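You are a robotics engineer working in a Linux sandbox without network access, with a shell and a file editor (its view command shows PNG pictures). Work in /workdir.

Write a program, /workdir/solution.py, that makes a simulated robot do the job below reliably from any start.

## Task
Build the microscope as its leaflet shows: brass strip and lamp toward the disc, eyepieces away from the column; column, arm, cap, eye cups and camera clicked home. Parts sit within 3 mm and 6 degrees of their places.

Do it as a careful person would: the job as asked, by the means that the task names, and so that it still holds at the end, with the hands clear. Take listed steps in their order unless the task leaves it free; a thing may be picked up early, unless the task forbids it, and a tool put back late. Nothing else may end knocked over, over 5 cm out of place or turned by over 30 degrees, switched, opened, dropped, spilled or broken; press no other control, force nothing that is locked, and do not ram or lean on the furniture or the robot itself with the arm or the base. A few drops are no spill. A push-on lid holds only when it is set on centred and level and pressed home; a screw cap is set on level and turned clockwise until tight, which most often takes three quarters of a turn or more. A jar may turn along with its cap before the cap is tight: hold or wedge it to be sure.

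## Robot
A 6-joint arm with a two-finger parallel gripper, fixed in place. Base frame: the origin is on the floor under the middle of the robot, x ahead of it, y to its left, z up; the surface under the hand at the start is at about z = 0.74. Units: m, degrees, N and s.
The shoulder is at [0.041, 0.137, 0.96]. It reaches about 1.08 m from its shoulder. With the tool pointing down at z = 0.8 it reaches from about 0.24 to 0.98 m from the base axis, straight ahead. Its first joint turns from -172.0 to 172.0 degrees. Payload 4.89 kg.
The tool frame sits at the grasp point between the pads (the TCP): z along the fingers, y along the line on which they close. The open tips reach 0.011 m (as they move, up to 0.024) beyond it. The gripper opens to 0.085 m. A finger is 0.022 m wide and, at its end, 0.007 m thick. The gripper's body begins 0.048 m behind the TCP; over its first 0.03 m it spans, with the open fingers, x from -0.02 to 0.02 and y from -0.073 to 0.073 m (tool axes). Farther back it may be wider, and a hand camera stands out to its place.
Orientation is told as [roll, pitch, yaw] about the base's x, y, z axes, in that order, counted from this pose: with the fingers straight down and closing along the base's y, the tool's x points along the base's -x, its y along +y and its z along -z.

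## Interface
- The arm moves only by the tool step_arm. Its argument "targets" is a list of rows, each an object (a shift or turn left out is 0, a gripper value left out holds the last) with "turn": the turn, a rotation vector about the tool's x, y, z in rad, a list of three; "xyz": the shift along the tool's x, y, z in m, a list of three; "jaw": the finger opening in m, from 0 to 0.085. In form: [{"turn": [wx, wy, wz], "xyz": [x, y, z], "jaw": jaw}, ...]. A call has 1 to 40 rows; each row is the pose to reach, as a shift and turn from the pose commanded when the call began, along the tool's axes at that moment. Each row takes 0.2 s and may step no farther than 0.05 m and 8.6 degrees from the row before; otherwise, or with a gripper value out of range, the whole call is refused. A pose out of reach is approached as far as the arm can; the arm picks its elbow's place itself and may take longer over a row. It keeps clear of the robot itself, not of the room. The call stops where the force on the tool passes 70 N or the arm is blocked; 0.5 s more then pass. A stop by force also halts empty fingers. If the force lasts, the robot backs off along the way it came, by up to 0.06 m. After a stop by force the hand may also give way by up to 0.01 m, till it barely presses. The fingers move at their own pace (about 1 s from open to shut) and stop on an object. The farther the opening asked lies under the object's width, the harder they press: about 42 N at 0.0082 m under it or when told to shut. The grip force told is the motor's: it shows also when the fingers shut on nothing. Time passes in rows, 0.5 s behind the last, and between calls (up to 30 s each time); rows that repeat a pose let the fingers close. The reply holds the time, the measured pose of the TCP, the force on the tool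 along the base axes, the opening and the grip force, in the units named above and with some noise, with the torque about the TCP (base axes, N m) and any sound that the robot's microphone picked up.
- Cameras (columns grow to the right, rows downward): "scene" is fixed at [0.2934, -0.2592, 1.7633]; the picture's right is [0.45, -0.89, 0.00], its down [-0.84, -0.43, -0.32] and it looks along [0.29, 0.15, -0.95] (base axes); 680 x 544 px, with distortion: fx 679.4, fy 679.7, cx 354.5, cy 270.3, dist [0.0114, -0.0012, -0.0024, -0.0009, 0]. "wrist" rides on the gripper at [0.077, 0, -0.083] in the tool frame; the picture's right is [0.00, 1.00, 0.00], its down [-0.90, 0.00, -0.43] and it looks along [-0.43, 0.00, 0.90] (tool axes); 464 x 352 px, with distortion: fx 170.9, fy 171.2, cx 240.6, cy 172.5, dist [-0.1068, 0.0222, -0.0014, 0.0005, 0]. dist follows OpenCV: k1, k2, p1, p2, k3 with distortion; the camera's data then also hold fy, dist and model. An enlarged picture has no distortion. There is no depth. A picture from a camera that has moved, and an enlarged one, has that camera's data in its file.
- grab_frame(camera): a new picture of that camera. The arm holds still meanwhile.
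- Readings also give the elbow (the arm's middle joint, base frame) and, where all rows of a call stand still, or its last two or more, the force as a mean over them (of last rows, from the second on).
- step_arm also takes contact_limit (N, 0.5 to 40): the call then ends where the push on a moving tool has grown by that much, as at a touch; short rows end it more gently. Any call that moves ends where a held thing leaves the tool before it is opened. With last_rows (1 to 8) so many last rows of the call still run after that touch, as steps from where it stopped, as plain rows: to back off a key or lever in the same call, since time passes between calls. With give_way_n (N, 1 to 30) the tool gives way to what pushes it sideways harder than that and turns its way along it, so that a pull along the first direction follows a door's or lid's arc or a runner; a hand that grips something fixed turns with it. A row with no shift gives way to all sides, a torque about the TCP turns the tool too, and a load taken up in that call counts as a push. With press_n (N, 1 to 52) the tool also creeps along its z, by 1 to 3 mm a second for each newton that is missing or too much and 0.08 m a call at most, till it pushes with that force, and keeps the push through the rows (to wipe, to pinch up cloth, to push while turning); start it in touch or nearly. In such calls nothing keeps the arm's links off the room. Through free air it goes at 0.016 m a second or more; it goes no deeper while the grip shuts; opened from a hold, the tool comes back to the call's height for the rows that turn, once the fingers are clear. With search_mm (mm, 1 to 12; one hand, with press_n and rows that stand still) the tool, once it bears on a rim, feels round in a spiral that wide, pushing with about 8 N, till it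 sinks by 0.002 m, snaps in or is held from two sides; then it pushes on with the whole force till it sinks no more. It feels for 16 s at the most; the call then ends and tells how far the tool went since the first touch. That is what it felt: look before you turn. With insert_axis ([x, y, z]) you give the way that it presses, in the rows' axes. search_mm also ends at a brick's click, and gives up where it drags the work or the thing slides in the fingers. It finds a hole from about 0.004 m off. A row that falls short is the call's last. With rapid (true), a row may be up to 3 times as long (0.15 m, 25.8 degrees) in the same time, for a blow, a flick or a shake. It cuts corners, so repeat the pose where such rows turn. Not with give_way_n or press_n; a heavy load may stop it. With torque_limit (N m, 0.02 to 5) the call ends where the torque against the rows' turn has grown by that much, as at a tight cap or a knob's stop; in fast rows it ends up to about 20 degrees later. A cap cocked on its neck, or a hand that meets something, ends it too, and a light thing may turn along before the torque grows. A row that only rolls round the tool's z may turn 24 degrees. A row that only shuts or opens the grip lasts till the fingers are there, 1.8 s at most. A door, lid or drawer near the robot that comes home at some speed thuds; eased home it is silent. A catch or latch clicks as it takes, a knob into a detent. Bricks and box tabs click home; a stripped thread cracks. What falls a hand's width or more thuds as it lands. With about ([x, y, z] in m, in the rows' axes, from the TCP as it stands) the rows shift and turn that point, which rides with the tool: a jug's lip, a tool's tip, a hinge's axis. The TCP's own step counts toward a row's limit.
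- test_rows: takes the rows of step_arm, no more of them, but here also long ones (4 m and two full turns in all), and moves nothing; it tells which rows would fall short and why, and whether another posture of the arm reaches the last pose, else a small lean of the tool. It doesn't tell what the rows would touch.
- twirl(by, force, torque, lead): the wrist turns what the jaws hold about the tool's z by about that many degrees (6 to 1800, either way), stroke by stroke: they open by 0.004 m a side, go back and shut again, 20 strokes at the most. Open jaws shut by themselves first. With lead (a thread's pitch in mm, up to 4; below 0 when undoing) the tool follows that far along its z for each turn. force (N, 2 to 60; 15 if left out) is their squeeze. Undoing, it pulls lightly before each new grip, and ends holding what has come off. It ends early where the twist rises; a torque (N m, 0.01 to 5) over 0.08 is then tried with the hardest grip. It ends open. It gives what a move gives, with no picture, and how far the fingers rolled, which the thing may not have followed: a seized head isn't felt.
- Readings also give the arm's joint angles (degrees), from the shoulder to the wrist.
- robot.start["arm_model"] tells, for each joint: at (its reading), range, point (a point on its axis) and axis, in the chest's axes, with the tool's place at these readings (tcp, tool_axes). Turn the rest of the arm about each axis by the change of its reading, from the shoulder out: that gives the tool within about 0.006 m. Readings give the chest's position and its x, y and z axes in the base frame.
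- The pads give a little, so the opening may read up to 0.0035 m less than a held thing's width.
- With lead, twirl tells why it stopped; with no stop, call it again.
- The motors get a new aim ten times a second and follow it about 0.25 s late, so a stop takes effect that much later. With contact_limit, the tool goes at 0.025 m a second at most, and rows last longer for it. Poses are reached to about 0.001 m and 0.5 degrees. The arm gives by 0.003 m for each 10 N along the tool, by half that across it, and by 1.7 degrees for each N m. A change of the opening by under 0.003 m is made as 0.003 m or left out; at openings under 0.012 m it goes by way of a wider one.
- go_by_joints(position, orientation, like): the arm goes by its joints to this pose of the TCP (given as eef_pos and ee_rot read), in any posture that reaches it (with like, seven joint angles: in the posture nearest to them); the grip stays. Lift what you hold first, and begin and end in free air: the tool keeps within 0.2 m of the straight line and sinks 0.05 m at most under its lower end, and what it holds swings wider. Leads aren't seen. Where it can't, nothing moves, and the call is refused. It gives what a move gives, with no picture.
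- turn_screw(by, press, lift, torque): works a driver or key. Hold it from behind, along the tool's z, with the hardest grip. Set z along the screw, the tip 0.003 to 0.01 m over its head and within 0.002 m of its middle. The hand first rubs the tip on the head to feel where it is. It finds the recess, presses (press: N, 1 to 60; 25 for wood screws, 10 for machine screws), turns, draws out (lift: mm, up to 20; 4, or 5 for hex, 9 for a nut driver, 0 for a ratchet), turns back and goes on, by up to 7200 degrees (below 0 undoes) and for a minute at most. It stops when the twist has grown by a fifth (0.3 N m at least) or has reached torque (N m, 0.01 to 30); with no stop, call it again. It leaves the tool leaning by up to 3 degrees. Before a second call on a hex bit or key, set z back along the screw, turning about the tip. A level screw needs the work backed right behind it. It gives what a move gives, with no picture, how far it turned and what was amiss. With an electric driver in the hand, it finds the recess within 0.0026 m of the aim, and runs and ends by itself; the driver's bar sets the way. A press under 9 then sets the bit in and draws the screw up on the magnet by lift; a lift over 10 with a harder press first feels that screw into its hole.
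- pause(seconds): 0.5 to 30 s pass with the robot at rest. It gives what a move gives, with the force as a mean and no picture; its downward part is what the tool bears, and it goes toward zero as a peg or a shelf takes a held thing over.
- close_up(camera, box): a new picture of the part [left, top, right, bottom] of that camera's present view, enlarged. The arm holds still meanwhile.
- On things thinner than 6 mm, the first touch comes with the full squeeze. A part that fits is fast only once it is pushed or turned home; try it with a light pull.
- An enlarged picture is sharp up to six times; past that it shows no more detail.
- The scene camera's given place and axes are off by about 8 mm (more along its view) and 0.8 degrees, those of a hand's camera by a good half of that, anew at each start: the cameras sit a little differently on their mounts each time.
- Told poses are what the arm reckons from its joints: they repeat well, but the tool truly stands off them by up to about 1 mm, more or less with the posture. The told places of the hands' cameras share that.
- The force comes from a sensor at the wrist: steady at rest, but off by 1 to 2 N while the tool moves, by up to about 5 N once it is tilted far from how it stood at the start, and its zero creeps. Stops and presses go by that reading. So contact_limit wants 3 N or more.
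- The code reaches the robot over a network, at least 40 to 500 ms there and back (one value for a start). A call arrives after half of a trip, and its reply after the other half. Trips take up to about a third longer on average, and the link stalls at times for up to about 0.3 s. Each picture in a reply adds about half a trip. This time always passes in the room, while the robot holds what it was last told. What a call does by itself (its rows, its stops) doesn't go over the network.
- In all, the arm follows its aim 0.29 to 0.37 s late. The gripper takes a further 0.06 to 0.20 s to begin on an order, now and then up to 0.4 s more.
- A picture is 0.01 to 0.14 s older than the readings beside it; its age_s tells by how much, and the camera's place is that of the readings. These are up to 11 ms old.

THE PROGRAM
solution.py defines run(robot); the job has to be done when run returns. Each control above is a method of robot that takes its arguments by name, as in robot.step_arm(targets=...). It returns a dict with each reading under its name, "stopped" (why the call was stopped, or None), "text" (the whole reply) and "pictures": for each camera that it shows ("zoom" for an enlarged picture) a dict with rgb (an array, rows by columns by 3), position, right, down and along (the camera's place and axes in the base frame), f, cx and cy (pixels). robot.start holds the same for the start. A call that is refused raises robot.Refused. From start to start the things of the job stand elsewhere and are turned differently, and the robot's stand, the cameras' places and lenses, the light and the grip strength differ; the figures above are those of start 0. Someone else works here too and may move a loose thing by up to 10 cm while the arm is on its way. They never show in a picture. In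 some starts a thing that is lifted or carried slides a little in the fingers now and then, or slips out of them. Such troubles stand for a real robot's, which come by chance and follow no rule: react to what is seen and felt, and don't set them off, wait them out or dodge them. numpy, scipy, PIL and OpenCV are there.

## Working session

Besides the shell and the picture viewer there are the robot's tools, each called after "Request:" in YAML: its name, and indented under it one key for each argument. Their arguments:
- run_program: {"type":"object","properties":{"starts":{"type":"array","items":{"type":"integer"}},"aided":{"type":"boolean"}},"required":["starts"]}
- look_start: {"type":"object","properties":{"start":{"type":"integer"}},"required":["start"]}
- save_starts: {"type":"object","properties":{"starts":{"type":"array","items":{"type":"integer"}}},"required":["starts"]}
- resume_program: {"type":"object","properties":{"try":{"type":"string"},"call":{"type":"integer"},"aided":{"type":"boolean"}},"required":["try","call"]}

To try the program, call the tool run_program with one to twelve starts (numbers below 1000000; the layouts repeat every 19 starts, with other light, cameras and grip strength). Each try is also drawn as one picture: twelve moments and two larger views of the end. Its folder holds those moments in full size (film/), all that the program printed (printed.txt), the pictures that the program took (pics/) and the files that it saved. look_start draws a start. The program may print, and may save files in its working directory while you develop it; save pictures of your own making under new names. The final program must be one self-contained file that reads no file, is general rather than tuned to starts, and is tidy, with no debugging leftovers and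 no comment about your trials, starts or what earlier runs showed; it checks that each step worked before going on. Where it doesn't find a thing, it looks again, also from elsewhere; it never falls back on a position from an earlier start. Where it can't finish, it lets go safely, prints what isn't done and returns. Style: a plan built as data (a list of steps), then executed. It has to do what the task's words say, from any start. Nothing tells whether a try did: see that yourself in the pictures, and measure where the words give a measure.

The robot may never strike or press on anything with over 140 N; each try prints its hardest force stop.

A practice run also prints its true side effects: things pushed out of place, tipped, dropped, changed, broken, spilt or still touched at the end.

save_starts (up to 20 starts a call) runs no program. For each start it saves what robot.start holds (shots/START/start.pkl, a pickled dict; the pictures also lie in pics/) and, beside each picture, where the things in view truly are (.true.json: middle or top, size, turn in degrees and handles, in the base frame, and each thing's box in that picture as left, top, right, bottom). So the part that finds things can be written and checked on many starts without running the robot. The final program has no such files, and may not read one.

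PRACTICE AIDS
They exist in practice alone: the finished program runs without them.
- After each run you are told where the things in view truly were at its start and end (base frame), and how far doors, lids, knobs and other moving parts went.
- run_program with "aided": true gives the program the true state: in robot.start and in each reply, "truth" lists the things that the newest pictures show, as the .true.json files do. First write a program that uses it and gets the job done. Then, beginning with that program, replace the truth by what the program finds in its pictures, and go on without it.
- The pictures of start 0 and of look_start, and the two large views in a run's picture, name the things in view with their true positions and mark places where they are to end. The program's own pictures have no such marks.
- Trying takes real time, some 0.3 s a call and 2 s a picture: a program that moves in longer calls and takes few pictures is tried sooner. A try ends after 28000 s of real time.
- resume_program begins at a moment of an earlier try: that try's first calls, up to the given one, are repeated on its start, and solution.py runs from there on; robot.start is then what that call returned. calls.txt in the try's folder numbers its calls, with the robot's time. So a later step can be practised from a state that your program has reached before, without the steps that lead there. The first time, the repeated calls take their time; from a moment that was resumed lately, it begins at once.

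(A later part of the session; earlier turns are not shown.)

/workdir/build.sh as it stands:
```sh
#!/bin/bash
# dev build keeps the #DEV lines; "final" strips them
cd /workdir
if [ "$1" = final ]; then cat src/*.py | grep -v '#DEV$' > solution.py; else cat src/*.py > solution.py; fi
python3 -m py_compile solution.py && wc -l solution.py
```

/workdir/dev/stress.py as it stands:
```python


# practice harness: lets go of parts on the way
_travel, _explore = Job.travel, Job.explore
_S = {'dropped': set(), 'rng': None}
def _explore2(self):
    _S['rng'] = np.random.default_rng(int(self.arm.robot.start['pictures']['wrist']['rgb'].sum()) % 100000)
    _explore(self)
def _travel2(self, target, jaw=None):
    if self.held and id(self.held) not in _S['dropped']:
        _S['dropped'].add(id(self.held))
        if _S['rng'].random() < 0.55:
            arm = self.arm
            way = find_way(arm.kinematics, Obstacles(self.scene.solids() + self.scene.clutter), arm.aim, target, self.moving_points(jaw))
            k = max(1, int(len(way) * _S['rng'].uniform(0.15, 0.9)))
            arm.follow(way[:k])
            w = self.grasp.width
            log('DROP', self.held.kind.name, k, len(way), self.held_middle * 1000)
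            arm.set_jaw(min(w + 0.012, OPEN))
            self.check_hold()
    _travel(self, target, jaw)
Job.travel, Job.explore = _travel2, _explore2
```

Request:
run_program:
  starts: [52,47,44,48,51]

```text
start 52: the program ran to its end; ended at 889 s after 466 calls; force stops 0; side effects: none; picture: runs/023_start52/film.png
truly, at the start (base frame, m): microscope foot middle [0.556, -0.03, 0.773], turned -90.0 degrees; black stage disc middle [0.461, 0.305, 0.753], turned -90.0 degrees; spot lamp middle [0.725, 0.202, 0.75], turned -106.0 degrees; black spacer sleeve middle [0.563, 0.377, 0.762], turned 121.0 degrees; zoom body middle [0.718, -0.174, 0.779], turned 116.0 degrees; binocular head middle [0.514, -0.165, 0.788], turned 175.0 degrees; eyepiece middle [0.644, -0.297, 0.769], turned -70.0 degrees; eyepiece middle [0.631, -0.36, 0.769], turned -90.0 degrees; silver camera adapter middle [0.49, -0.295, 0.768], turned -180.0 degrees; square column middle [0.631, 0.24, 0.843], turned -90.0 degrees; focus arm middle [0.491, 0.143, 0.769], turned -95.0 degrees; column cap middle [0.456, 0.23, 0.756], turned -90.0 degrees; grey eye cup middle [0.582, -0.281, 0.755], turned -53.0 degrees; grey eye cup middle [0.524, -0.36, 0.755], turned -18.0 degrees; blue camera middle [0.453, -0.355, 0.768], turned -99.0 degrees; microscope leaflet middle [0.837, -0.12, 0.873], turned -90.0 degrees
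truly, at the end (base frame, m): microscope foot middle [0.557, -0.03, 0.773], turned -90.0 degrees; black stage disc middle [0.536, -0.03, 0.769], turned -148.0 degrees; spot lamp middle [0.537, -0.091, 0.799], turned -90.0 degrees; black spacer sleeve middle [0.631, -0.029, 0.82], turned -1.0 degrees; zoom body middle [0.536, -0.029, 0.861], turned 79.0 degrees; binocular head middle [0.532, -0.029, 0.921], turned -90.0 degrees; eyepiece middle [0.51, -0.06, 0.955], turned -57.0 degrees; eyepiece middle [0.51, 0.002, 0.955], turned -63.0 degrees; silver camera adapter middle [0.548, -0.029, 0.951], turned -134.0 degrees; square column middle [0.632, -0.03, 0.859], turned -91.0 degrees; focus arm middle [0.579, -0.029, 0.864], turned -91.0 degrees; column cap middle [0.632, -0.03, 0.954], turned -91.0 degrees; grey eye cup middle [0.498, 0.002, 0.976], turned -27.0 degrees; grey eye cup middle [0.498, -0.06, 0.976], turned -9.0 degrees; blue camera middle [0.548, -0.029, 0.986], turned 0.0 degrees; green work board middle [0.536, -0.03, 0.757], turned -90.0 degrees
camera adapter: the camera adapter slipped out of the fingers
camera adapter: the camera adapter slipped out of the fingers
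The microscope is built.

start 47: the program ran to its end; ended at 817 s after 405 calls; force stops 0; side effects: none; picture: runs/023_start47/film.png
truly, at the start (base frame, m): microscope foot middle [0.573, -0.073, 0.773], turned -100.0 degrees; black stage disc middle [0.428, 0.26, 0.753], turned -20.0 degrees; spot lamp middle [0.711, 0.238, 0.752], turned 144.0 degrees; black spacer sleeve middle [0.525, 0.183, 0.77], turned 176.0 degrees; zoom body middle [0.394, -0.199, 0.783], turned 23.0 degrees; binocular head middle [0.492, -0.245, 0.788], turned -90.0 degrees; eyepiece middle [0.564, -0.302, 0.769], turned 31.0 degrees; eyepiece middle [0.618, -0.436, 0.769], turned 87.0 degrees; silver camera adapter middle [0.476, -0.325, 0.768], turned 67.0 degrees; square column middle [0.631, 0.19, 0.843], turned -90.0 degrees; focus arm middle [0.543, 0.09, 0.769], turned -90.0 degrees; column cap middle [0.428, 0.135, 0.756], turned 178.0 degrees; grey eye cup middle [0.559, -0.366, 0.755], turned -61.0 degrees; grey eye cup middle [0.551, -0.42, 0.755], turned 90.0 degrees; blue camera middle [0.492, -0.403, 0.768], turned -98.0 degrees; green work board middle [0.536, -0.08, 0.757], turned -90.0 degrees
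truly, at the end (base frame, m): microscope foot middle [0.574, -0.073, 0.773], turned -100.0 degrees; black stage disc middle [0.553, -0.069, 0.769], turned -76.0 degrees; spot lamp middle [0.543, -0.13, 0.799], turned -99.0 degrees; black spacer sleeve middle [0.647, -0.086, 0.82], turned 80.0 degrees; zoom body middle [0.554, -0.069, 0.861], turned 2.0 degrees; binocular head middle [0.549, -0.068, 0.921], turned -100.0 degrees; eyepiece middle [0.533, -0.034, 0.955], turned 58.0 degrees; eyepiece middle [0.523, -0.095, 0.955], turned 115.0 degrees; silver camera adapter middle [0.565, -0.071, 0.951], turned 115.0 degrees; square column middle [0.647, -0.085, 0.859], turned -100.0 degrees; focus arm middle [0.596, -0.076, 0.864], turned -100.0 degrees; column cap middle [0.647, -0.085, 0.954], turned 170.0 degrees; grey eye cup middle [0.511, -0.092, 0.976], turned -71.0 degrees; grey eye cup middle [0.521, -0.032, 0.976], turned 109.0 degrees; blue camera middle [0.565, -0.071, 0.986], turned -10.0 degrees; green work board middle [0.536, -0.08, 0.757], turned -90.0 degrees
The microscope is built.

start 44: the program ran to its end; ended at 681 s after 373 calls; force stops 0; side effects: none; picture: runs/023_start44/film.png
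truly, at the start (base frame, m): microscope foot middle [0.556, -0.13, 0.773], turned -90.0 degrees; black stage disc middle [0.444, 0.195, 0.753], turned 170.0 degrees; spot lamp middle [0.62, 0.284, 0.775], turned -8.0 degrees; black spacer sleeve middle [0.412, 0.283, 0.762], turned 124.0 degrees; zoom body middle [0.724, -0.305, 0.778], turned 104.0 degrees; binocular head middle [0.458, -0.287, 0.788], turned -30.0 degrees; eyepiece middle [0.583, -0.49, 0.769], turned -117.0 degrees; eyepiece middle [0.655, -0.43, 0.769], turned -120.0 degrees; silver camera adapter middle [0.456, -0.39, 0.768], turned -90.0 degrees; square column middle [0.631, 0.14, 0.843], turned -90.0 degrees; focus arm middle [0.544, 0.04, 0.769], turned -90.0 degrees; column cap middle [0.475, 0.115, 0.756], turned 104.0 degrees; grey eye cup middle [0.58, -0.419, 0.755], turned 34.0 degrees; grey eye cup middle [0.512, -0.461, 0.755], turned 156.0 degrees; blue camera middle [0.456, -0.465, 0.768], turned -90.0 degrees; folded orange t-shirt middle [0.56, 0.486, 0.769], turned -89.0 degrees
truly, at the end (base frame, m): microscope foot middle [0.556, -0.13, 0.773], turned -90.0 degrees; black stage disc middle [0.536, -0.13, 0.769], turned 140.0 degrees; spot lamp middle [0.536, -0.191, 0.799], turned -90.0 degrees; black spacer sleeve middle [0.631, -0.13, 0.82], turned -1.0 degrees; zoom body middle [0.537, -0.129, 0.861], turned 78.0 degrees; binocular head middle [0.532, -0.129, 0.921], turned -89.0 degrees; eyepiece middle [0.512, -0.161, 0.955], turned -107.0 degrees; eyepiece middle [0.51, -0.099, 0.955], turned -104.0 degrees; silver camera adapter middle [0.548, -0.129, 0.951], turned -29.0 degrees; square column middle [0.631, -0.13, 0.859], turned -91.0 degrees; focus arm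 middle [0.579, -0.129, 0.864], turned -91.0 degrees; column cap middle [0.631, -0.13, 0.954], turned 89.0 degrees; grey eye cup middle [0.498, -0.099, 0.976], turned 67.0 degrees; grey eye cup middle [0.499, -0.161, 0.976], turned 131.0 degrees; blue camera middle [0.548, -0.129, 0.986], turned 2.0 degrees; green work board middle [0.536, -0.13, 0.757], turned -90.0 degrees
left eye cup: the eye cup is no longer where it was
The microscope is built.

start 48: the program ran to its end; ended at 794 s after 361 calls; force stops 0; side effects: none; picture: runs/023_start48/film.png
truly, at the start (base frame, m): microscope foot middle [0.65, -0.069, 0.773], turned -89.0 degrees; black stage disc middle [0.555, 0.252, 0.753], turned -175.0 degrees; spot lamp middle [0.76, 0.067, 0.783], turned 112.0 degrees; black spacer sleeve middle [0.637, 0.268, 0.77], turned -55.0 degrees; zoom body middle [0.775, -0.289, 0.783], turned -126.0 degrees; binocular head middle [0.536, -0.218, 0.788], turned 2.0 degrees; eyepiece middle [0.641, -0.277, 0.769], turned -179.0 degrees; eyepiece middle [0.75, -0.4, 0.769], turned 166.0 degrees; silver camera adapter middle [0.553, -0.33, 0.768], turned -89.0 degrees; square column middle [0.722, 0.202, 0.843], turned -89.0 degrees; focus arm middle [0.616, 0.082, 0.769], turned 102.0 degrees; column cap middle [0.549, 0.18, 0.756], turned 97.0 degrees; grey eye cup middle [0.656, -0.332, 0.755], turned 100.0 degrees; grey eye cup middle [0.634, -0.384, 0.755], turned -20.0 degrees; blue camera middle [0.553, -0.405, 0.768], turned -89.0 degrees; green work board middle [0.63, -0.069, 0.757], turned -89.0 degrees
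truly, at the end (base frame, m): microscope foot middle [0.65, -0.069, 0.773], turned -89.0 degrees; black stage disc middle [0.63, -0.069, 0.769], turned 142.0 degrees; binocular head middle [0.626, -0.07, 0.921], turned -89.0 degrees; eyepiece middle [0.605, -0.101, 0.955], turned -162.0 degrees; eyepiece middle [0.604, -0.039, 0.955], turned 176.0 degrees; silver camera adapter middle [0.642, -0.069, 0.951], turned -46.0 degrees; square column middle [0.725, -0.068, 0.859], turned -89.0 degrees; focus arm middle [0.673, -0.069, 0.864], turned -89.0 degrees; column cap middle [0.725, -0.068, 0.954], turned 91.0 degrees; grey eye cup middle [0.593, -0.101, 0.976], turned 113.0 degrees; grey eye cup middle [0.592, -0.039, 0.976], turned 9.0 degrees; blue camera middle [0.642, -0.069, 0.986], turned 1.0 degrees; green work board middle [0.63, -0.069, 0.757], turned -89.0 degrees; microscope leaflet middle [0.933, -0.143, 0.873], turned -90.0 degrees
The microscope is built.

start 51: the program ran to its end; ended at 713 s after 354 calls; force stops 0; side effects: none; picture: runs/023_start51/film.png
truly, at the start (base frame, m): microscope foot middle [0.615, -0.184, 0.773], turned -90.0 degrees; black stage disc middle [0.523, 0.17, 0.753], turned 46.0 degrees; spot lamp middle [0.712, 0.23, 0.753], turned -81.0 degrees; black spacer sleeve middle [0.486, 0.005, 0.77], turned 109.0 degrees; zoom body middle [0.732, -0.352, 0.783], turned -179.0 degrees; binocular head middle [0.532, -0.343, 0.788], turned 126.0 degrees; eyepiece middle [0.701, -0.42, 0.769], turned 115.0 degrees; eyepiece middle [0.646, -0.528, 0.769], turned 8.0 degrees; silver camera adapter middle [0.658, -0.366, 0.768], turned 2.0 degrees; square column middle [0.692, 0.085, 0.843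], turned -90.0 degrees; focus arm middle [0.604, -0.014, 0.769], turned -90.0 degrees; column cap middle [0.54, 0.087, 0.756], turned -151.0 degrees; grey eye cup middle [0.578, -0.437, 0.755], turned -70.0 degrees; grey eye cup middle [0.591, -0.527, 0.755], turned -11.0 degrees; blue camera middle [0.512, -0.518, 0.768], turned -90.0 degrees; green work board middle [0.595, -0.184, 0.757], turned -90.0 degrees
truly, at the end (base frame, m): microscope foot middle [0.615, -0.185, 0.773], turned -91.0 degrees; black stage disc middle [0.595, -0.185, 0.769], turned 5.0 degrees; zoom body middle [0.595, -0.184, 0.861], turned -168.0 degrees; binocular head middle [0.591, -0.184, 0.921], turned -91.0 degrees; eyepiece middle [0.57, -0.153, 0.955], turned 122.0 degrees; eyepiece middle [0.569, -0.215, 0.955], turned 11.0 degrees; silver camera adapter middle [0.607, -0.184, 0.951], turned 44.0 degrees; square column middle [0.69, -0.185, 0.859], turned -91.0 degrees; focus arm middle [0.638, -0.184, 0.864], turned -91.0 degrees; column cap middle [0.69, -0.185, 0.954], turned 179.0 degrees; grey eye cup middle [0.557, -0.215, 0.976], turned -74.0 degrees; grey eye cup middle [0.557, -0.153, 0.976], turned 4.0 degrees; blue camera middle [0.607, -0.184, 0.986], turned -1.0 degrees; green work board middle [0.595, -0.184, 0.757], turned -91.0 degrees; microscope leaflet middle [0.898, -0.195, 0.873], turned -83.0 degrees
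The microscope is built.
```

```bash
cd /workdir && awk '/STEP camera adapter/,/STEP camera [0-9]/' runs/023_start52/log.txt | grep -v -E "find |refit" | cut -c1-220; awk '/STEP lamp/,/STEP column [0-9]/' runs/023_start52/log.txt | grep -v -E "find " | cut -c1-220
```

```text
[ 660.5] STEP camera adapter 172
[ 660.5]   plan 0.07 direct True started False grasp [-0.    0.   42.26] [ 0.  0. -1.] 0.0292 pick [-0.  0. -1.] put [ 0.01 -0.   -1.   -1.   -0.04 -0.01]
[ 666.5]   travel top 1.097 miss [-1.52 -0.38 0.37][-0.07 0.07 -0.15]
[ 673.7]   shut width 28.3 of 29.2 force 33.2 [ 0.  -0.9  0.8] miss [ 0.65 -0.42 -0.36][ 0.15 -0.41 0.11]
[ 676.3]       >> stopped in row 10: the held thing left the tool; the commanded pose is now the measured one [-0.4  0.4 -0.5]
[ 677.9] MISHAP the camera adapter slipped out of the fingers
[ 681.7]   travel top 1.08 miss [ 0.57 -0.02 -0.4 ][-0.3 0.  0. ]
[ 685.4]   travel top 1.08 miss [-0.4  0.08 1. ][ 0.  0. -0.2]
[ 688.9]   travel top 1.081 miss [-0.67 0.38 1.4 ][ 0.2 -0.2 0.3]
[ 692.4]   travel top 1.081 miss [-0.04 -0.52 0.2 ][0.2 0.3 0.2]
[ 692.4]   plan 0.06 direct True started False grasp [-0.    0.   42.26] [ 0. -0. -1.] 0.0292 pick [-0.  0. -1.] put [ 0.01 -0.   -1.   -1.   -0.04 -0.01]
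[ 704.6]   travel top 1.08 miss [-2.4  0.34 0.97][-0.14 0.  -0.04]
[ 711.5]   shut width 28.8 of 29.2 force 32.6 [-0.2 -0.5  1.2] miss [ 0.07 -0.44 0.56][0.28 0.02 0.17]
[ 714.3]       >> stopped in row 10: the held thing left the tool; the commanded pose is now the measured one [-0.3  0.3  0.3]
[ 715.9] MISHAP the camera adapter slipped out of the fingers
[ 719.7]   travel top 1.08 miss [ 0.37 -0.02 -0.3 ][-0.2 -0.1 -0.1]
[ 723.4]   travel top 1.08 miss [-0.9  0.68 1.4 ][0. 0. 0.2]
[ 726.8]   travel top 1.081 miss [ 0.33 -0.12 -0.1 ][ 0.1 -0. -0.3]
[ 730.1]   travel top 1.08 miss [-0.44 0.28 0.5 ][-0.  0.1 0.2]
[ 741.6]   travel top 1.08 miss [-0.58 -0.86 0.6 ][ 0.1 -0.1  0.12]
[ 745.5]   travel top 1.081 miss [-0.09 0.44 -0.2 ][0.1 0.2 0.02]
[ 749.5]   travel top 1.08 miss [-0.78 -0.66 -0.1 ][-0.2 -0.1 -0.04]
[ 753.0]   travel top 1.08 miss [0.1 0.54 0.1 ][0. 0. 0.]
[ 753.0]   plan 0.06 direct True started False grasp [ 0.    0.   42.26] [ 0.  0. -1.] 0.0292 pick [ 0. -0. -1.] put [ 0.01 -0.   -1.   -1.   -0.04 -0.01]
[ 778.8]   travel top 1.08 miss [-0.72 0.34 0.21][ 0.14 -0.  -0.18]
[ 786.1]   shut width 28.3 of 29.2 force 32.9 [-0.1  0.2  1. ] miss [-0.07 0.36 0.16][0.23 0.23 0.35]
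[ 795.1]   travel top 1.047 miss [ 0.07 0.63 -0.43][-0.2  0.15 0.19]
[ 802.8]   over: left 22.2 of 14 [-0.48 -0.26 22.22][-0.26 0.16 0.1 ] F [-0.11  0.71  0.2 ] w 28.3
[ 808.2]   bottom: left 0.1 of 14 [0.15 0.11 0.12][ 0.39 -0.18 0.09] F [0.88 0.52 1.6 ] w 28.3
[ 808.2]   checked: left 0.2 of 14 [0.16 0.13 0.15][ 0.31 -0.24 0.1 ] F [0.88 0.52 1.6 ] w 28.3
[ 813.8]   misfit [ 0.83  0.38 -0.13  0.24  0.  ] in foot frame [-2.26 0.27 0.58][ 0.12 -0.05 2.65]
[ 813.8] STEP camera 220
[ 113.5] STEP lamp 85
[ 113.5]   plan 2.54 direct False started False grasp [ -4.46 -18.37  59.06] [ 0.13  0.97 -0.22] 0.032 pick [-0.19  0.05 -0.98] put None
[ 125.2]   travel top 0.838 miss [ 0.54 -0.64 1.11][ 0.14 0.03 -0.23]
[ 125.2]     refit near 0.84 [-0.18 0.25 -0.44][ 1.46 0.36 -0.38] far 0.84 [-0.18 0.27 -0.46][ 1.62 0.33 -0.36]
[ 130.1]     refit near 0.84 [ 0.03 -0.17 0.45][-0.27 -1.13 0.01] far 0.84 [ 0.05 -0.19 0.56][-0.34 -1.19 0.04]
[ 132.3]   shut width 31.9 of 32.0 force 32.7 [-0.1  0.2  0.8] miss [0.03 0.85 0.12][ 0.04 -0.06 0.12]
[ 135.1]     refit near 0.81 [ 0.22 1.22 -0.45][-0.12 0.06 -0.62] far 0.78 [-1.66 2.64 2.43][-1.33 -9.19 0.15]
[ 138.6]   travel top 0.816 miss [-0.1  0.52 -0.29][0.12 0.05 0.04]
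[ 147.1]   plan 6.69 direct False started False grasp [ -7.04 -18.27  63.04] [ 0.25  0.87 -0.43] 0.032 pick [-0.43  0.12 -0.89] put [-0.65 -0.63 -0.43 -0.12  0.65 -0.75]
[ 150.6]   travel top 0.832 miss [-0.16 0.49 -0.31][-0.31 -0.08 -0.05]
[ 150.6]     refit near 0.84 [ 0.45 0.1 -1.15][-0.73 -1.82 -0.51] far 0.84 [ 0.45 0.11 -1.23][-0.71 -1.93 -0.51]
[ 155.3]     refit near 0.84 [-0.1  0.07 -0.14][-0.01 0.43 0.05] far 0.84 [-0.1  0.07 -0.14][0.  0.49 0.07]
[ 157.4]   shut width 31.9 of 32.0 force 33.1 [-0.4 -0.3  0.9] miss [0.01 0.77 0.27][ 0.45 -0.06 -0.1 ]
[ 160.2]     refit near 0.83 [0.17 1.61 0.56][ 0.47 0.55 -1.02] far 0.83 [-0.45 1.59 1.33][ 1.31 0.15 -0.42]
[ 167.9]   travel top 0.912 miss [ 0.24 -0.03 0.48][ 0.18 -0.02 0.19]
[ 176.7]   plan 0.38 direct True started False grasp [ 6.   -0.   74.88] [ 0.  0. -1.] 0.018 pick [-0.  0. -1.] put [ 0.  0. -1. -0. -1. -0.]
[ 182.5]   travel top 0.923 miss [-0.8  0.78 -0.44][-0.1 -0.32 -0.31]
[ 182.5]     refit near 0.77 [ 0.  0.01 -0.63][ 0.34 -0.03 1.94] far 0.78 [ 0.1 -0.03 -0.85][ 0.43 -0.05 1.98]
[ 187.1]     refit near 0.78 [-0.03 -0.1 -0.01][ 0.04 0.07 -0.08] far 0.77 [-0.02 -0.11 -0.03][ 0.03 0.07 -0.09]
[ 189.4]   shut width 18.0 of 18.0 force 32.7 [-0.6 -0.1  0.1] miss [-0.7  0.08 0.37][ 0.34 -0.14 0.44]
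[ 192.0]     refit near 0.86 [-0.15 0.04 -0.09][ 0.55 0.01 -0.31] far 0.87 [-0.11 0.04 -0.13][ 0.56 0.03 -0.3 ]
[ 198.4]   travel top 0.894 miss [ 0.13 -0.22 -1.12][ 0.13 -0.01 0.01]
[ 198.4]     refit near 0.87 [ 0.08 0.03 -0.06][ 0.1 -0.16 -0.28] far 0.85 [ 0.85 0.22 -0.32][ 0.24 0.81 -1.42]
[ 198.4]     refit near 0.84 [ 0.08 0.16 -0.03][0.15 0.06 0.01] far 0.84 [0.09 0.14 0.01][ 0.21 0.09 -0.01]
[ 201.8]     refit near 0.86 [ 0.1  0.05 -0.04][-0.05 0.13 -0.23] far 0.84 [0.02 0.2 0.15][ 0.05 0.21 -1. ]
[ 201.8]     refit near 0.79 [ 0.17 0.17 -0.1 ][ 0.16 0.02 -0.03] far 0.82 [ 0.2  0.15 -0.05][ 0.21 0.01 -0.03]
[ 204.1]   over: left 22.0 of 14 [-0.02 -0.32 22.05][-0.14 -0.03 0.04] F [-0.5 -0.5 -0.6] w 18.0
[ 207.8]   slide: left 4.9 of 14 [ 0.09 -0.12 4.95][-0.14 -0.03 0.04] F [-0.7  0.2 -0.5] w 18.0
[ 209.9]   bottom: left -0.1 of 14 [ 0.19 -0.02 -0.05][-0.14 -0.03 0.04] F [-0.7 -0.1 -0.6] w 18.0
[ 209.9]     refit near 0.86 [ 0.18 0.06 -0.23][-0.04 0.2 -0.07] far 0.86 [ 0.76 0.07 -0.73][-0.03 0.62 -0.08]
[ 209.9]   checked: left 0.2 of 14 [ 0.23 -0.03 0.21][-0.19 -0.23 0.11] F [-0.7 -0.1 -0.6] w 18.0
[ 214.2]     refit near 0.79 [-0.27 -0.13 -0.04][-0.24 -0.31 0.87] far 0.78 [-0.09 -0.14 0.14][-0.27 -0.52 0.9 ]
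[ 214.2]     refit near 0.79 [ 0.46 -0.15 0.75][-0.31 -1.19 0.87] far 0.80 [ 0.98 -0.13 1.34][-0.28 -1.78 0.85]
[ 214.2]   misfit [ 0.79  0.3  -0.04  0.39  0.87] in foot frame [-0.08 -0.23 -0.03][-0.24 -0.31 0.87]
[ 214.2] STEP column 102
```

```bash
cd /workdir && ./build.sh && cat dev/stress.py >> solution.py && rm -rf tmp/src_024 && cp -r src tmp/src_024
```

```text
2267 solution.py
```

Request:
run_program:
  starts: [0,2,4,16,7,11]
  aided: true

```text
start 0: the program ran to its end; ended at 1938 s after 1068 calls; force stops 0; side effects: none; picture: runs/024_start0/film.png
truly, at the start (base frame, m): microscope foot middle [0.556, -0.13, 0.773], turned -90.0 degrees; black stage disc middle [0.461, 0.205, 0.753], turned -90.0 degrees; spot lamp middle [0.697, 0.285, 0.775], turned -33.0 degrees; black spacer sleeve middle [0.555, 0.229, 0.77], turned 3.0 degrees; zoom body middle [0.66, -0.276, 0.783], turned -42.0 degrees; binocular head middle [0.492, -0.295, 0.788], turned -90.0 degrees; eyepiece middle [0.577, -0.348, 0.769], turned 47.0 degrees; eyepiece middle [0.631, -0.46, 0.769], turned -90.0 degrees; silver camera adapter middle [0.47, -0.374, 0.768], turned -99.0 degrees; square column middle [0.631, 0.14, 0.843], turned -90.0 degrees; focus arm middle [0.544, 0.04, 0.769], turned -90.0 degrees; column cap middle [0.475, 0.137, 0.756], turned -78.0 degrees; grey eye cup middle [0.659, -0.363, 0.755], turned 109.0 degrees; grey eye cup middle [0.562, -0.437, 0.755], turned 63.0 degrees; blue camera middle [0.456, -0.465, 0.768], turned -90.0 degrees; folded orange t-shirt middle [0.56, 0.486, 0.769], turned -89.0 degrees
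truly, at the end (base frame, m): microscope foot middle [0.559, -0.13, 0.773], turned -90.0 degrees; black stage disc middle [0.538, -0.13, 0.769], turned -56.0 degrees; spot lamp middle [0.538, -0.191, 0.799], turned -90.0 degrees; zoom body middle [0.539, -0.129, 0.861], turned 89.0 degrees; binocular head middle [0.535, -0.13, 0.921], turned -85.0 degrees; eyepiece middle [0.511, -0.1, 0.955], turned 68.0 degrees; eyepiece middle [0.516, -0.162, 0.955], turned 34.0 degrees; silver camera adapter middle [0.471, -0.374, 0.768], turned -99.0 degrees; square column middle [0.634, -0.13, 0.859], turned -90.0 degrees; focus arm middle [0.581, -0.129, 0.864], turned -90.0 degrees; column cap middle [0.634, -0.13, 0.954], turned -90.0 degrees; grey eye cup middle [0.424, 0.062, 0.755], turned 33.0 degrees; grey eye cup middle [0.498, -0.101, 0.976], turned 68.0 degrees; blue camera middle [0.457, -0.465, 0.768], turned -90.0 degrees; green work board middle [0.537, -0.13, 0.757], turned -90.0 degrees
stage disc: the stage disc slipped out of the fingers
column cap: the column cap slipped out of the fingers
zoom body: the zoom body slipped out of the fingers
left eyepiece: the eyepiece slipped out of the fingers
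left eye cup: the eye cup slipped out of the fingers
left eye cup: the eye cup slipped out of the fingers
right eye cup: the eye cup did not go home
right eye cup: the eye cup did not go home
right eye cup: the eye cup did not go home
right eye cup: the eye cup did not go home
right eye cup: the eye cup did not go home
right eye cup: the eye cup did not go home
right eye cup: no grasp on the eye cup suits its seat
right eye cup: no grasp on the eye cup suits its seat
right eye cup: no grasp on the eye cup suits its seat
right eye cup: no grasp on the eye cup suits its seat
right eye cup: no grasp on the eye cup suits its seat
right eye cup: no grasp on the eye cup suits its seat
Stopped: the right eye cup could not be built in
Not done: right eye cup, head in line, camera adapter, camera, head still in line

start 2: the program ran to its end; ended at 1380 s after 587 calls; force stops 0; side effects: none; picture: runs/024_start2/film.png
truly, at the start (base frame, m): microscope foot middle [0.556, 0.02, 0.773], turned -90.0 degrees; black stage disc middle [0.461, 0.355, 0.753], turned -90.0 degrees; spot lamp middle [0.7, 0.399, 0.775], turned -23.0 degrees; black spacer sleeve middle [0.547, 0.435, 0.762], turned -11.0 degrees; zoom body middle [0.68, -0.187, 0.783], turned 64.0 degrees; binocular head middle [0.438, -0.144, 0.788], turned -10.0 degrees; eyepiece middle [0.602, -0.197, 0.769], turned 136.0 degrees; eyepiece middle [0.614, -0.327, 0.769], turned -68.0 degrees; silver camera adapter middle [0.456, -0.24, 0.768], turned -90.0 degrees; square column middle [0.631, 0.29, 0.843], turned -90.0 degrees; focus arm middle [0.473, 0.197, 0.769], turned 99.0 degrees; column cap middle [0.441, 0.281, 0.756], turned 139.0 degrees; grey eye cup middle [0.576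, -0.271, 0.755], turned 109.0 degrees; grey eye cup middle [0.551, -0.32, 0.755], turned 90.0 degrees; blue camera middle [0.456, -0.315, 0.768], turned -90.0 degrees; green work board middle [0.536, 0.02, 0.757], turned -90.0 degrees
truly, at the end (base frame, m): microscope foot middle [0.557, 0.02, 0.773], turned -90.0 degrees; black stage disc middle [0.537, 0.02, 0.769], turned -151.0 degrees; spot lamp middle [0.537, -0.041, 0.799], turned -90.0 degrees; black spacer sleeve middle [0.632, 0.02, 0.82], turned 0.0 degrees; zoom body middle [0.537, 0.02, 0.861], turned 76.0 degrees; binocular head middle [0.532, 0.02, 0.921], turned -90.0 degrees; eyepiece middle [0.511, 0.051, 0.955], turned 148.0 degrees; eyepiece middle [0.51, -0.011, 0.955], turned -58.0 degrees; silver camera adapter middle [0.548, 0.02, 0.951], turned -45.0 degrees; square column middle [0.632, 0.02, 0.859], turned -90.0 degrees; focus arm middle [0.579, 0.02, 0.864], turned -90.0 degrees; column cap middle [0.632, 0.02, 0.954], turned 89.0 degrees; grey eye cup middle [0.498, 0.052, 0.976], turned 161.0 degrees; grey eye cup middle [0.498, -0.01, 0.976], turned 111.0 degrees; blue camera middle [0.548, 0.02, 0.986], turned -91.0 degrees; green work board middle [0.536, 0.02, 0.757], turned -90.0 degrees
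lamp: the lamp slipped out of the fingers
column: the column slipped out of the fingers
sleeve: the sleeve slipped out of the fingers
head: the binocular head slipped out of the fingers
right eye cup: the eye cup slipped out of the fingers
camera adapter: the camera adapter slipped out of the fingers
camera: the camera slipped out of the fingers
The microscope is built.

start 4: the program ran to its end; ended at 1421 s after 751 calls; force stops 0; side effects: scope zoom was dropped, not set down; scope arm was dropped, not set down; scope eye1 was dropped, not set down; scope eye0 was dropped, not set down; picture: runs/024_start4/film.png
truly, at the start (base frame, m): microscope foot middle [0.614, -0.035, 0.773], turned -91.0 degrees; black stage disc middle [0.524, 0.301, 0.753], turned -91.0 degrees; spot lamp middle [0.751, 0.367, 0.775], turned -164.0 degrees; black spacer sleeve middle [0.556, 0.383, 0.762], turned 156.0 degrees; zoom body middle [0.705, -0.17, 0.783], turned 4.0 degrees; binocular head middle [0.502, -0.208, 0.788], turned -125.0 degrees; eyepiece middle [0.674, -0.3, 0.769], turned 84.0 degrees; eyepiece middle [0.618, -0.248, 0.769], turned 9.0 degrees; silver camera adapter middle [0.654, -0.39, 0.768], turned -82.0 degrees; square column middle [0.693, 0.234, 0.843], turned -91.0 degrees; focus arm middle [0.604, 0.135, 0.769], turned -91.0 degrees; column cap middle [0.549, 0.218, 0.756], turned -39.0 degrees; grey eye cup middle [0.559, -0.311, 0.755], turned -109.0 degrees; grey eye cup middle [0.604, -0.375, 0.755], turned 89.0 degrees; blue camera middle [0.509, -0.369, 0.768], turned -91.0 degrees; green work board middle [0.594, -0.035, 0.757], turned -91.0 degrees
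truly, at the end (base frame, m): microscope foot middle [0.615, -0.035, 0.773], turned -91.0 degrees; black stage disc middle [0.594, -0.035, 0.769], turned -138.0 degrees; spot lamp middle [0.594, -0.096, 0.799], turned -90.0 degrees; black spacer sleeve middle [0.69, -0.036, 0.82], turned -1.0 degrees; zoom body middle [0.595, -0.034, 0.861], turned 61.0 degrees; binocular head middle [0.59, -0.034, 0.921], turned -92.0 degrees; eyepiece middle [0.568, -0.064, 0.955], turned 5.0 degrees; eyepiece middle [0.57, -0.003, 0.955], turned -28.0 degrees; silver camera adapter middle [0.606, -0.035, 0.951], turned -51.0 degrees; square column middle [0.69, -0.037, 0.859], turned -91.0 degrees; focus arm middle [0.637, -0.035, 0.864], turned -92.0 degrees; column cap middle [0.69, -0.036, 0.954], turned -92.0 degrees; grey eye cup middle [0.557, -0.002, 0.976], turned -89.0 degrees; grey eye cup middle [0.556, -0.064, 0.976], turned 103.0 degrees; blue camera middle [0.606, -0.035, 0.986], turned -2.0 degrees; green work board middle [0.594, -0.035, 0.757], turned -91.0 degrees
stage disc: the stage disc slipped out of the fingers
lamp: the lamp slipped out of the fingers
sleeve: the sleeve slipped out of the fingers
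focus arm: the focus arm slipped out of the fingers
zoom body: the zoom body slipped out of the fingers
left eyepiece: the eyepiece slipped out of the fingers
left eyepiece: the eyepiece slipped out of the fingers
left eye cup: the eye cup slipped out of the fingers
camera adapter: the camera adapter slipped out of the fingers
The microscope is built.

start 16: the program ran to its end; ended at 1207 s after 650 calls; force stops 0; side effects: none; picture: runs/024_start16/film.png
truly, at the start (base frame, m): microscope foot middle [0.606, 0.02, 0.773], turned -90.0 degrees; black stage disc middle [0.496, 0.379, 0.753], turned -49.0 degrees; spot lamp middle [0.72, 0.307, 0.783], turned 106.0 degrees; black spacer sleeve middle [0.58, 0.331, 0.77], turned -4.0 degrees; zoom body middle [0.671, -0.13, 0.783], turned -90.0 degrees; binocular head middle [0.492, -0.154, 0.788], turned -173.0 degrees; eyepiece middle [0.604, -0.2, 0.769], turned -2.0 degrees; eyepiece middle [0.703, -0.309, 0.769], turned 103.0 degrees; silver camera adapter middle [0.656, -0.302, 0.768], turned 97.0 degrees; square column middle [0.681, 0.29, 0.843], turned -90.0 degrees; focus arm middle [0.548, 0.169, 0.769], turned -99.0 degrees; column cap middle [0.506, 0.28, 0.756], turned -90.0 degrees; grey eye cup middle [0.551, -0.244, 0.755], turned -98.0 degrees; grey eye cup middle [0.689, -0.193, 0.755], turned 47.0 degrees; blue camera middle [0.538, -0.309, 0.768], turned -61.0 degrees; address label middle [0.549, -0.45, 0.815], turned -90.0 degrees
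truly, at the end (base frame, m): microscope foot middle [0.607, 0.02, 0.773], turned -90.0 degrees; black stage disc middle [0.587, 0.021, 0.769], turned -112.0 degrees; zoom body middle [0.587, 0.02, 0.861], turned -164.0 degrees; binocular head middle [0.583, 0.02, 0.921], turned -89.0 degrees; eyepiece middle [0.562, -0.011, 0.955], turned 43.0 degrees; eyepiece middle [0.561, 0.051, 0.955], turned 128.0 degrees; silver camera adapter middle [0.599, 0.02, 0.951], turned 144.0 degrees; square column middle [0.682, 0.02, 0.859], turned -90.0 degrees; focus arm middle [0.629, 0.02, 0.864], turned -90.0 degrees; column cap middle [0.682, 0.02, 0.954], turned -91.0 degrees; grey eye cup middle [0.549, -0.011, 0.976], turned 159.0 degrees; grey eye cup middle [0.549, 0.051, 0.976], turned 62.0 degrees; blue camera middle [0.599, 0.02, 0.986], turned -89.0 degrees; green work board middle [0.586, 0.02, 0.757], turned -90.0 degrees
column: the column slipped out of the fingers
sleeve: the sleeve slipped out of the fingers
zoom body: the zoom body slipped out of the fingers
right eyepiece: the eyepiece slipped out of the fingers
left eye cup: the eye cup slipped out of the fingers
camera adapter: the camera adapter slipped out of the fingers
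camera: the camera slipped out of the fingers
The microscope is built.

start 7: the program ran to its end; ended at 1608 s after 815 calls; force stops 0; side effects: scope zoom on the floor; picture: runs/024_start7/film.png
truly, at the start (base frame, m): microscope foot middle [0.505, -0.028, 0.773], turned -90.0 degrees; black stage disc middle [0.384, 0.324, 0.753], turned 91.0 degrees; spot lamp middle [0.659, 0.14, 0.775], turned 133.0 degrees; black spacer sleeve middle [0.338, 0.216, 0.77], turned 18.0 degrees; zoom body middle [0.622, -0.179, 0.783], turned 126.0 degrees; binocular head middle [0.414, -0.191, 0.788], turned -120.0 degrees; eyepiece middle [0.58, -0.288, 0.769], turned -90.0 degrees; eyepiece middle [0.557, -0.379, 0.769], turned 59.0 degrees; silver camera adapter middle [0.503, -0.247, 0.768], turned 166.0 degrees; square column middle [0.579, 0.242, 0.843], turned -90.0 degrees; focus arm middle [0.412, 0.132, 0.769], turned 83.0 degrees; column cap middle [0.451, 0.261, 0.756], turned -22.0 degrees; grey eye cup middle [0.445, -0.307, 0.755], turned -170.0 degrees; grey eye cup middle [0.501, -0.368, 0.755], turned 90.0 degrees; blue camera middle [0.406, -0.363, 0.768], turned -90.0 degrees; green work board middle [0.485, -0.028, 0.757], turned -90.0 degrees
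truly, at the end (base frame, m): microscope foot middle [0.505, -0.028, 0.773], turned -90.0 degrees; black stage disc middle [0.485, -0.028, 0.769], turned 34.0 degrees; spot lamp middle [0.485, -0.089, 0.799], turned -90.0 degrees; black spacer sleeve middle [0.58, -0.028, 0.82], turned 91.0 degrees; zoom body middle [0.397, 0.268, 0.027], turned 98.0 degrees; binocular head middle [0.414, -0.191, 0.788], turned -120.0 degrees; eyepiece middle [0.58, -0.288, 0.769], turned -90.0 degrees; eyepiece middle [0.557, -0.379, 0.769], turned 59.0 degrees; silver camera adapter middle [0.503, -0.247, 0.768], turned 166.0 degrees; square column middle [0.58, -0.028, 0.859], turned -89.0 degrees; focus arm middle [0.528, -0.029, 0.864], turned -89.0 degrees; column cap middle [0.58, -0.028, 0.954], turned 0.0 degrees; grey eye cup middle [0.445, -0.307, 0.755], turned -170.0 degrees; grey eye cup middle [0.501, -0.368, 0.755], turned 90.0 degrees; blue camera middle [0.406, -0.363, 0.768], turned -90.0 degrees; address label middle [0.449, -0.5, 0.815], turned -90.0 degrees
stage disc: the stage disc slipped out of the fingers
lamp: the lamp slipped out of the fingers
column: the column slipped out of the fingers
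sleeve: the sleeve slipped out of the fingers
zoom body: the zoom body slipped out of the fingers
zoom body: no zoom body is to be seen
zoom body: no zoom body is to be seen
zoom body: no zoom body is to be seen
zoom body: no zoom body is to be seen
zoom body: no zoom body is to be seen
zoom body: no zoom body is to be seen
zoom body: no zoom body is to be seen
zoom body: no zoom body is to be seen
zoom body: no zoom body is to be seen
zoom body: no zoom body is to be seen
zoom body: no zoom body is to be seen
Stopped: the zoom body could not be built in
Not done: zoom body, head, left eyepiece, right eyepiece, left eye cup, right eye cup, head in line, camera adapter, camera, head still in line

start 11: the program ran to its end; ended at 1183 s after 697 calls; force stops 0; side effects: scope zoom was dropped, not set down; scope eye0 was dropped, not set down; scope eye1 was dropped, not set down; scope arm was dropped, not set down; picture: runs/024_start11/film.png
truly, at the start (base frame, m): microscope foot middle [0.656, -0.03, 0.773], turned -90.0 degrees; black stage disc middle [0.536, 0.306, 0.753], turned -150.0 degrees; spot lamp middle [0.789, 0.381, 0.775], turned -56.0 degrees; black spacer sleeve middle [0.698, 0.377, 0.762], turned -14.0 degrees; zoom body middle [0.772, -0.344, 0.783], turned 103.0 degrees; binocular head middle [0.538, -0.184, 0.788], turned -76.0 degrees; eyepiece middle [0.683, -0.246, 0.769], turned 100.0 degrees; eyepiece middle [0.707, -0.341, 0.769], turned -71.0 degrees; silver camera adapter middle [0.614, -0.233, 0.768], turned 89.0 degrees; square column middle [0.731, 0.24, 0.843], turned -90.0 degrees; focus arm middle [0.666, 0.136, 0.769], turned 75.0 degrees; column cap middle [0.539, 0.231, 0.756], turned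 152.0 degrees; grey eye cup middle [0.552, -0.282, 0.755], turned 19.0 degrees; grey eye cup middle [0.651, -0.302, 0.755], turned -174.0 degrees; blue camera middle [0.556, -0.365, 0.768], turned -90.0 degrees; address label middle [0.599, -0.5, 0.815], turned -90.0 degrees
truly, at the end (base frame, m): microscope foot middle [0.657, -0.03, 0.773], turned -90.0 degrees; black stage disc middle [0.637, -0.031, 0.769], turned 179.0 degrees; spot lamp middle [0.637, -0.091, 0.799], turned -90.0 degrees; zoom body middle [0.637, -0.03, 0.861], turned 132.0 degrees; binocular head middle [0.633, -0.03, 0.921], turned -89.0 degrees; eyepiece middle [0.611, 0.001, 0.955], turned 115.0 degrees; eyepiece middle [0.612, -0.061, 0.955], turned -33.0 degrees; silver camera adapter middle [0.649, -0.029, 0.951], turned 103.0 degrees; square column middle [0.732, -0.03, 0.859], turned -90.0 degrees; focus arm middle [0.679, -0.03, 0.864], turned -90.0 degrees; column cap middle [0.732, -0.03, 0.954], turned 90.0 degrees; grey eye cup middle [0.599, 0.001, 0.976], turned 67.0 degrees; grey eye cup middle [0.599, -0.061, 0.976], turned -172.0 degrees; blue camera middle [0.649, -0.029, 0.986], turned -89.0 degrees; green work board middle [0.636, -0.03, 0.757], turned -90.0 degrees; microscope leaflet middle [0.953, -0.102, 0.873], turned -80.0 degrees
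stage disc: the stage disc slipped out of the fingers
focus arm: the focus arm slipped out of the fingers
zoom body: the zoom body slipped out of the fingers
left eyepiece: the eyepiece slipped out of the fingers
left eyepiece: the eyepiece slipped out of the fingers
right eyepiece: something is in the way of the eyepiece
right eyepiece: something is in the way of the eyepiece
right eyepiece: something is in the way of the eyepiece
left eye cup: the eye cup slipped out of the fingers
left eye cup: the eye cup slipped out of the fingers
camera adapter: the camera adapter slipped out of the fingers
The microscope is built.
```

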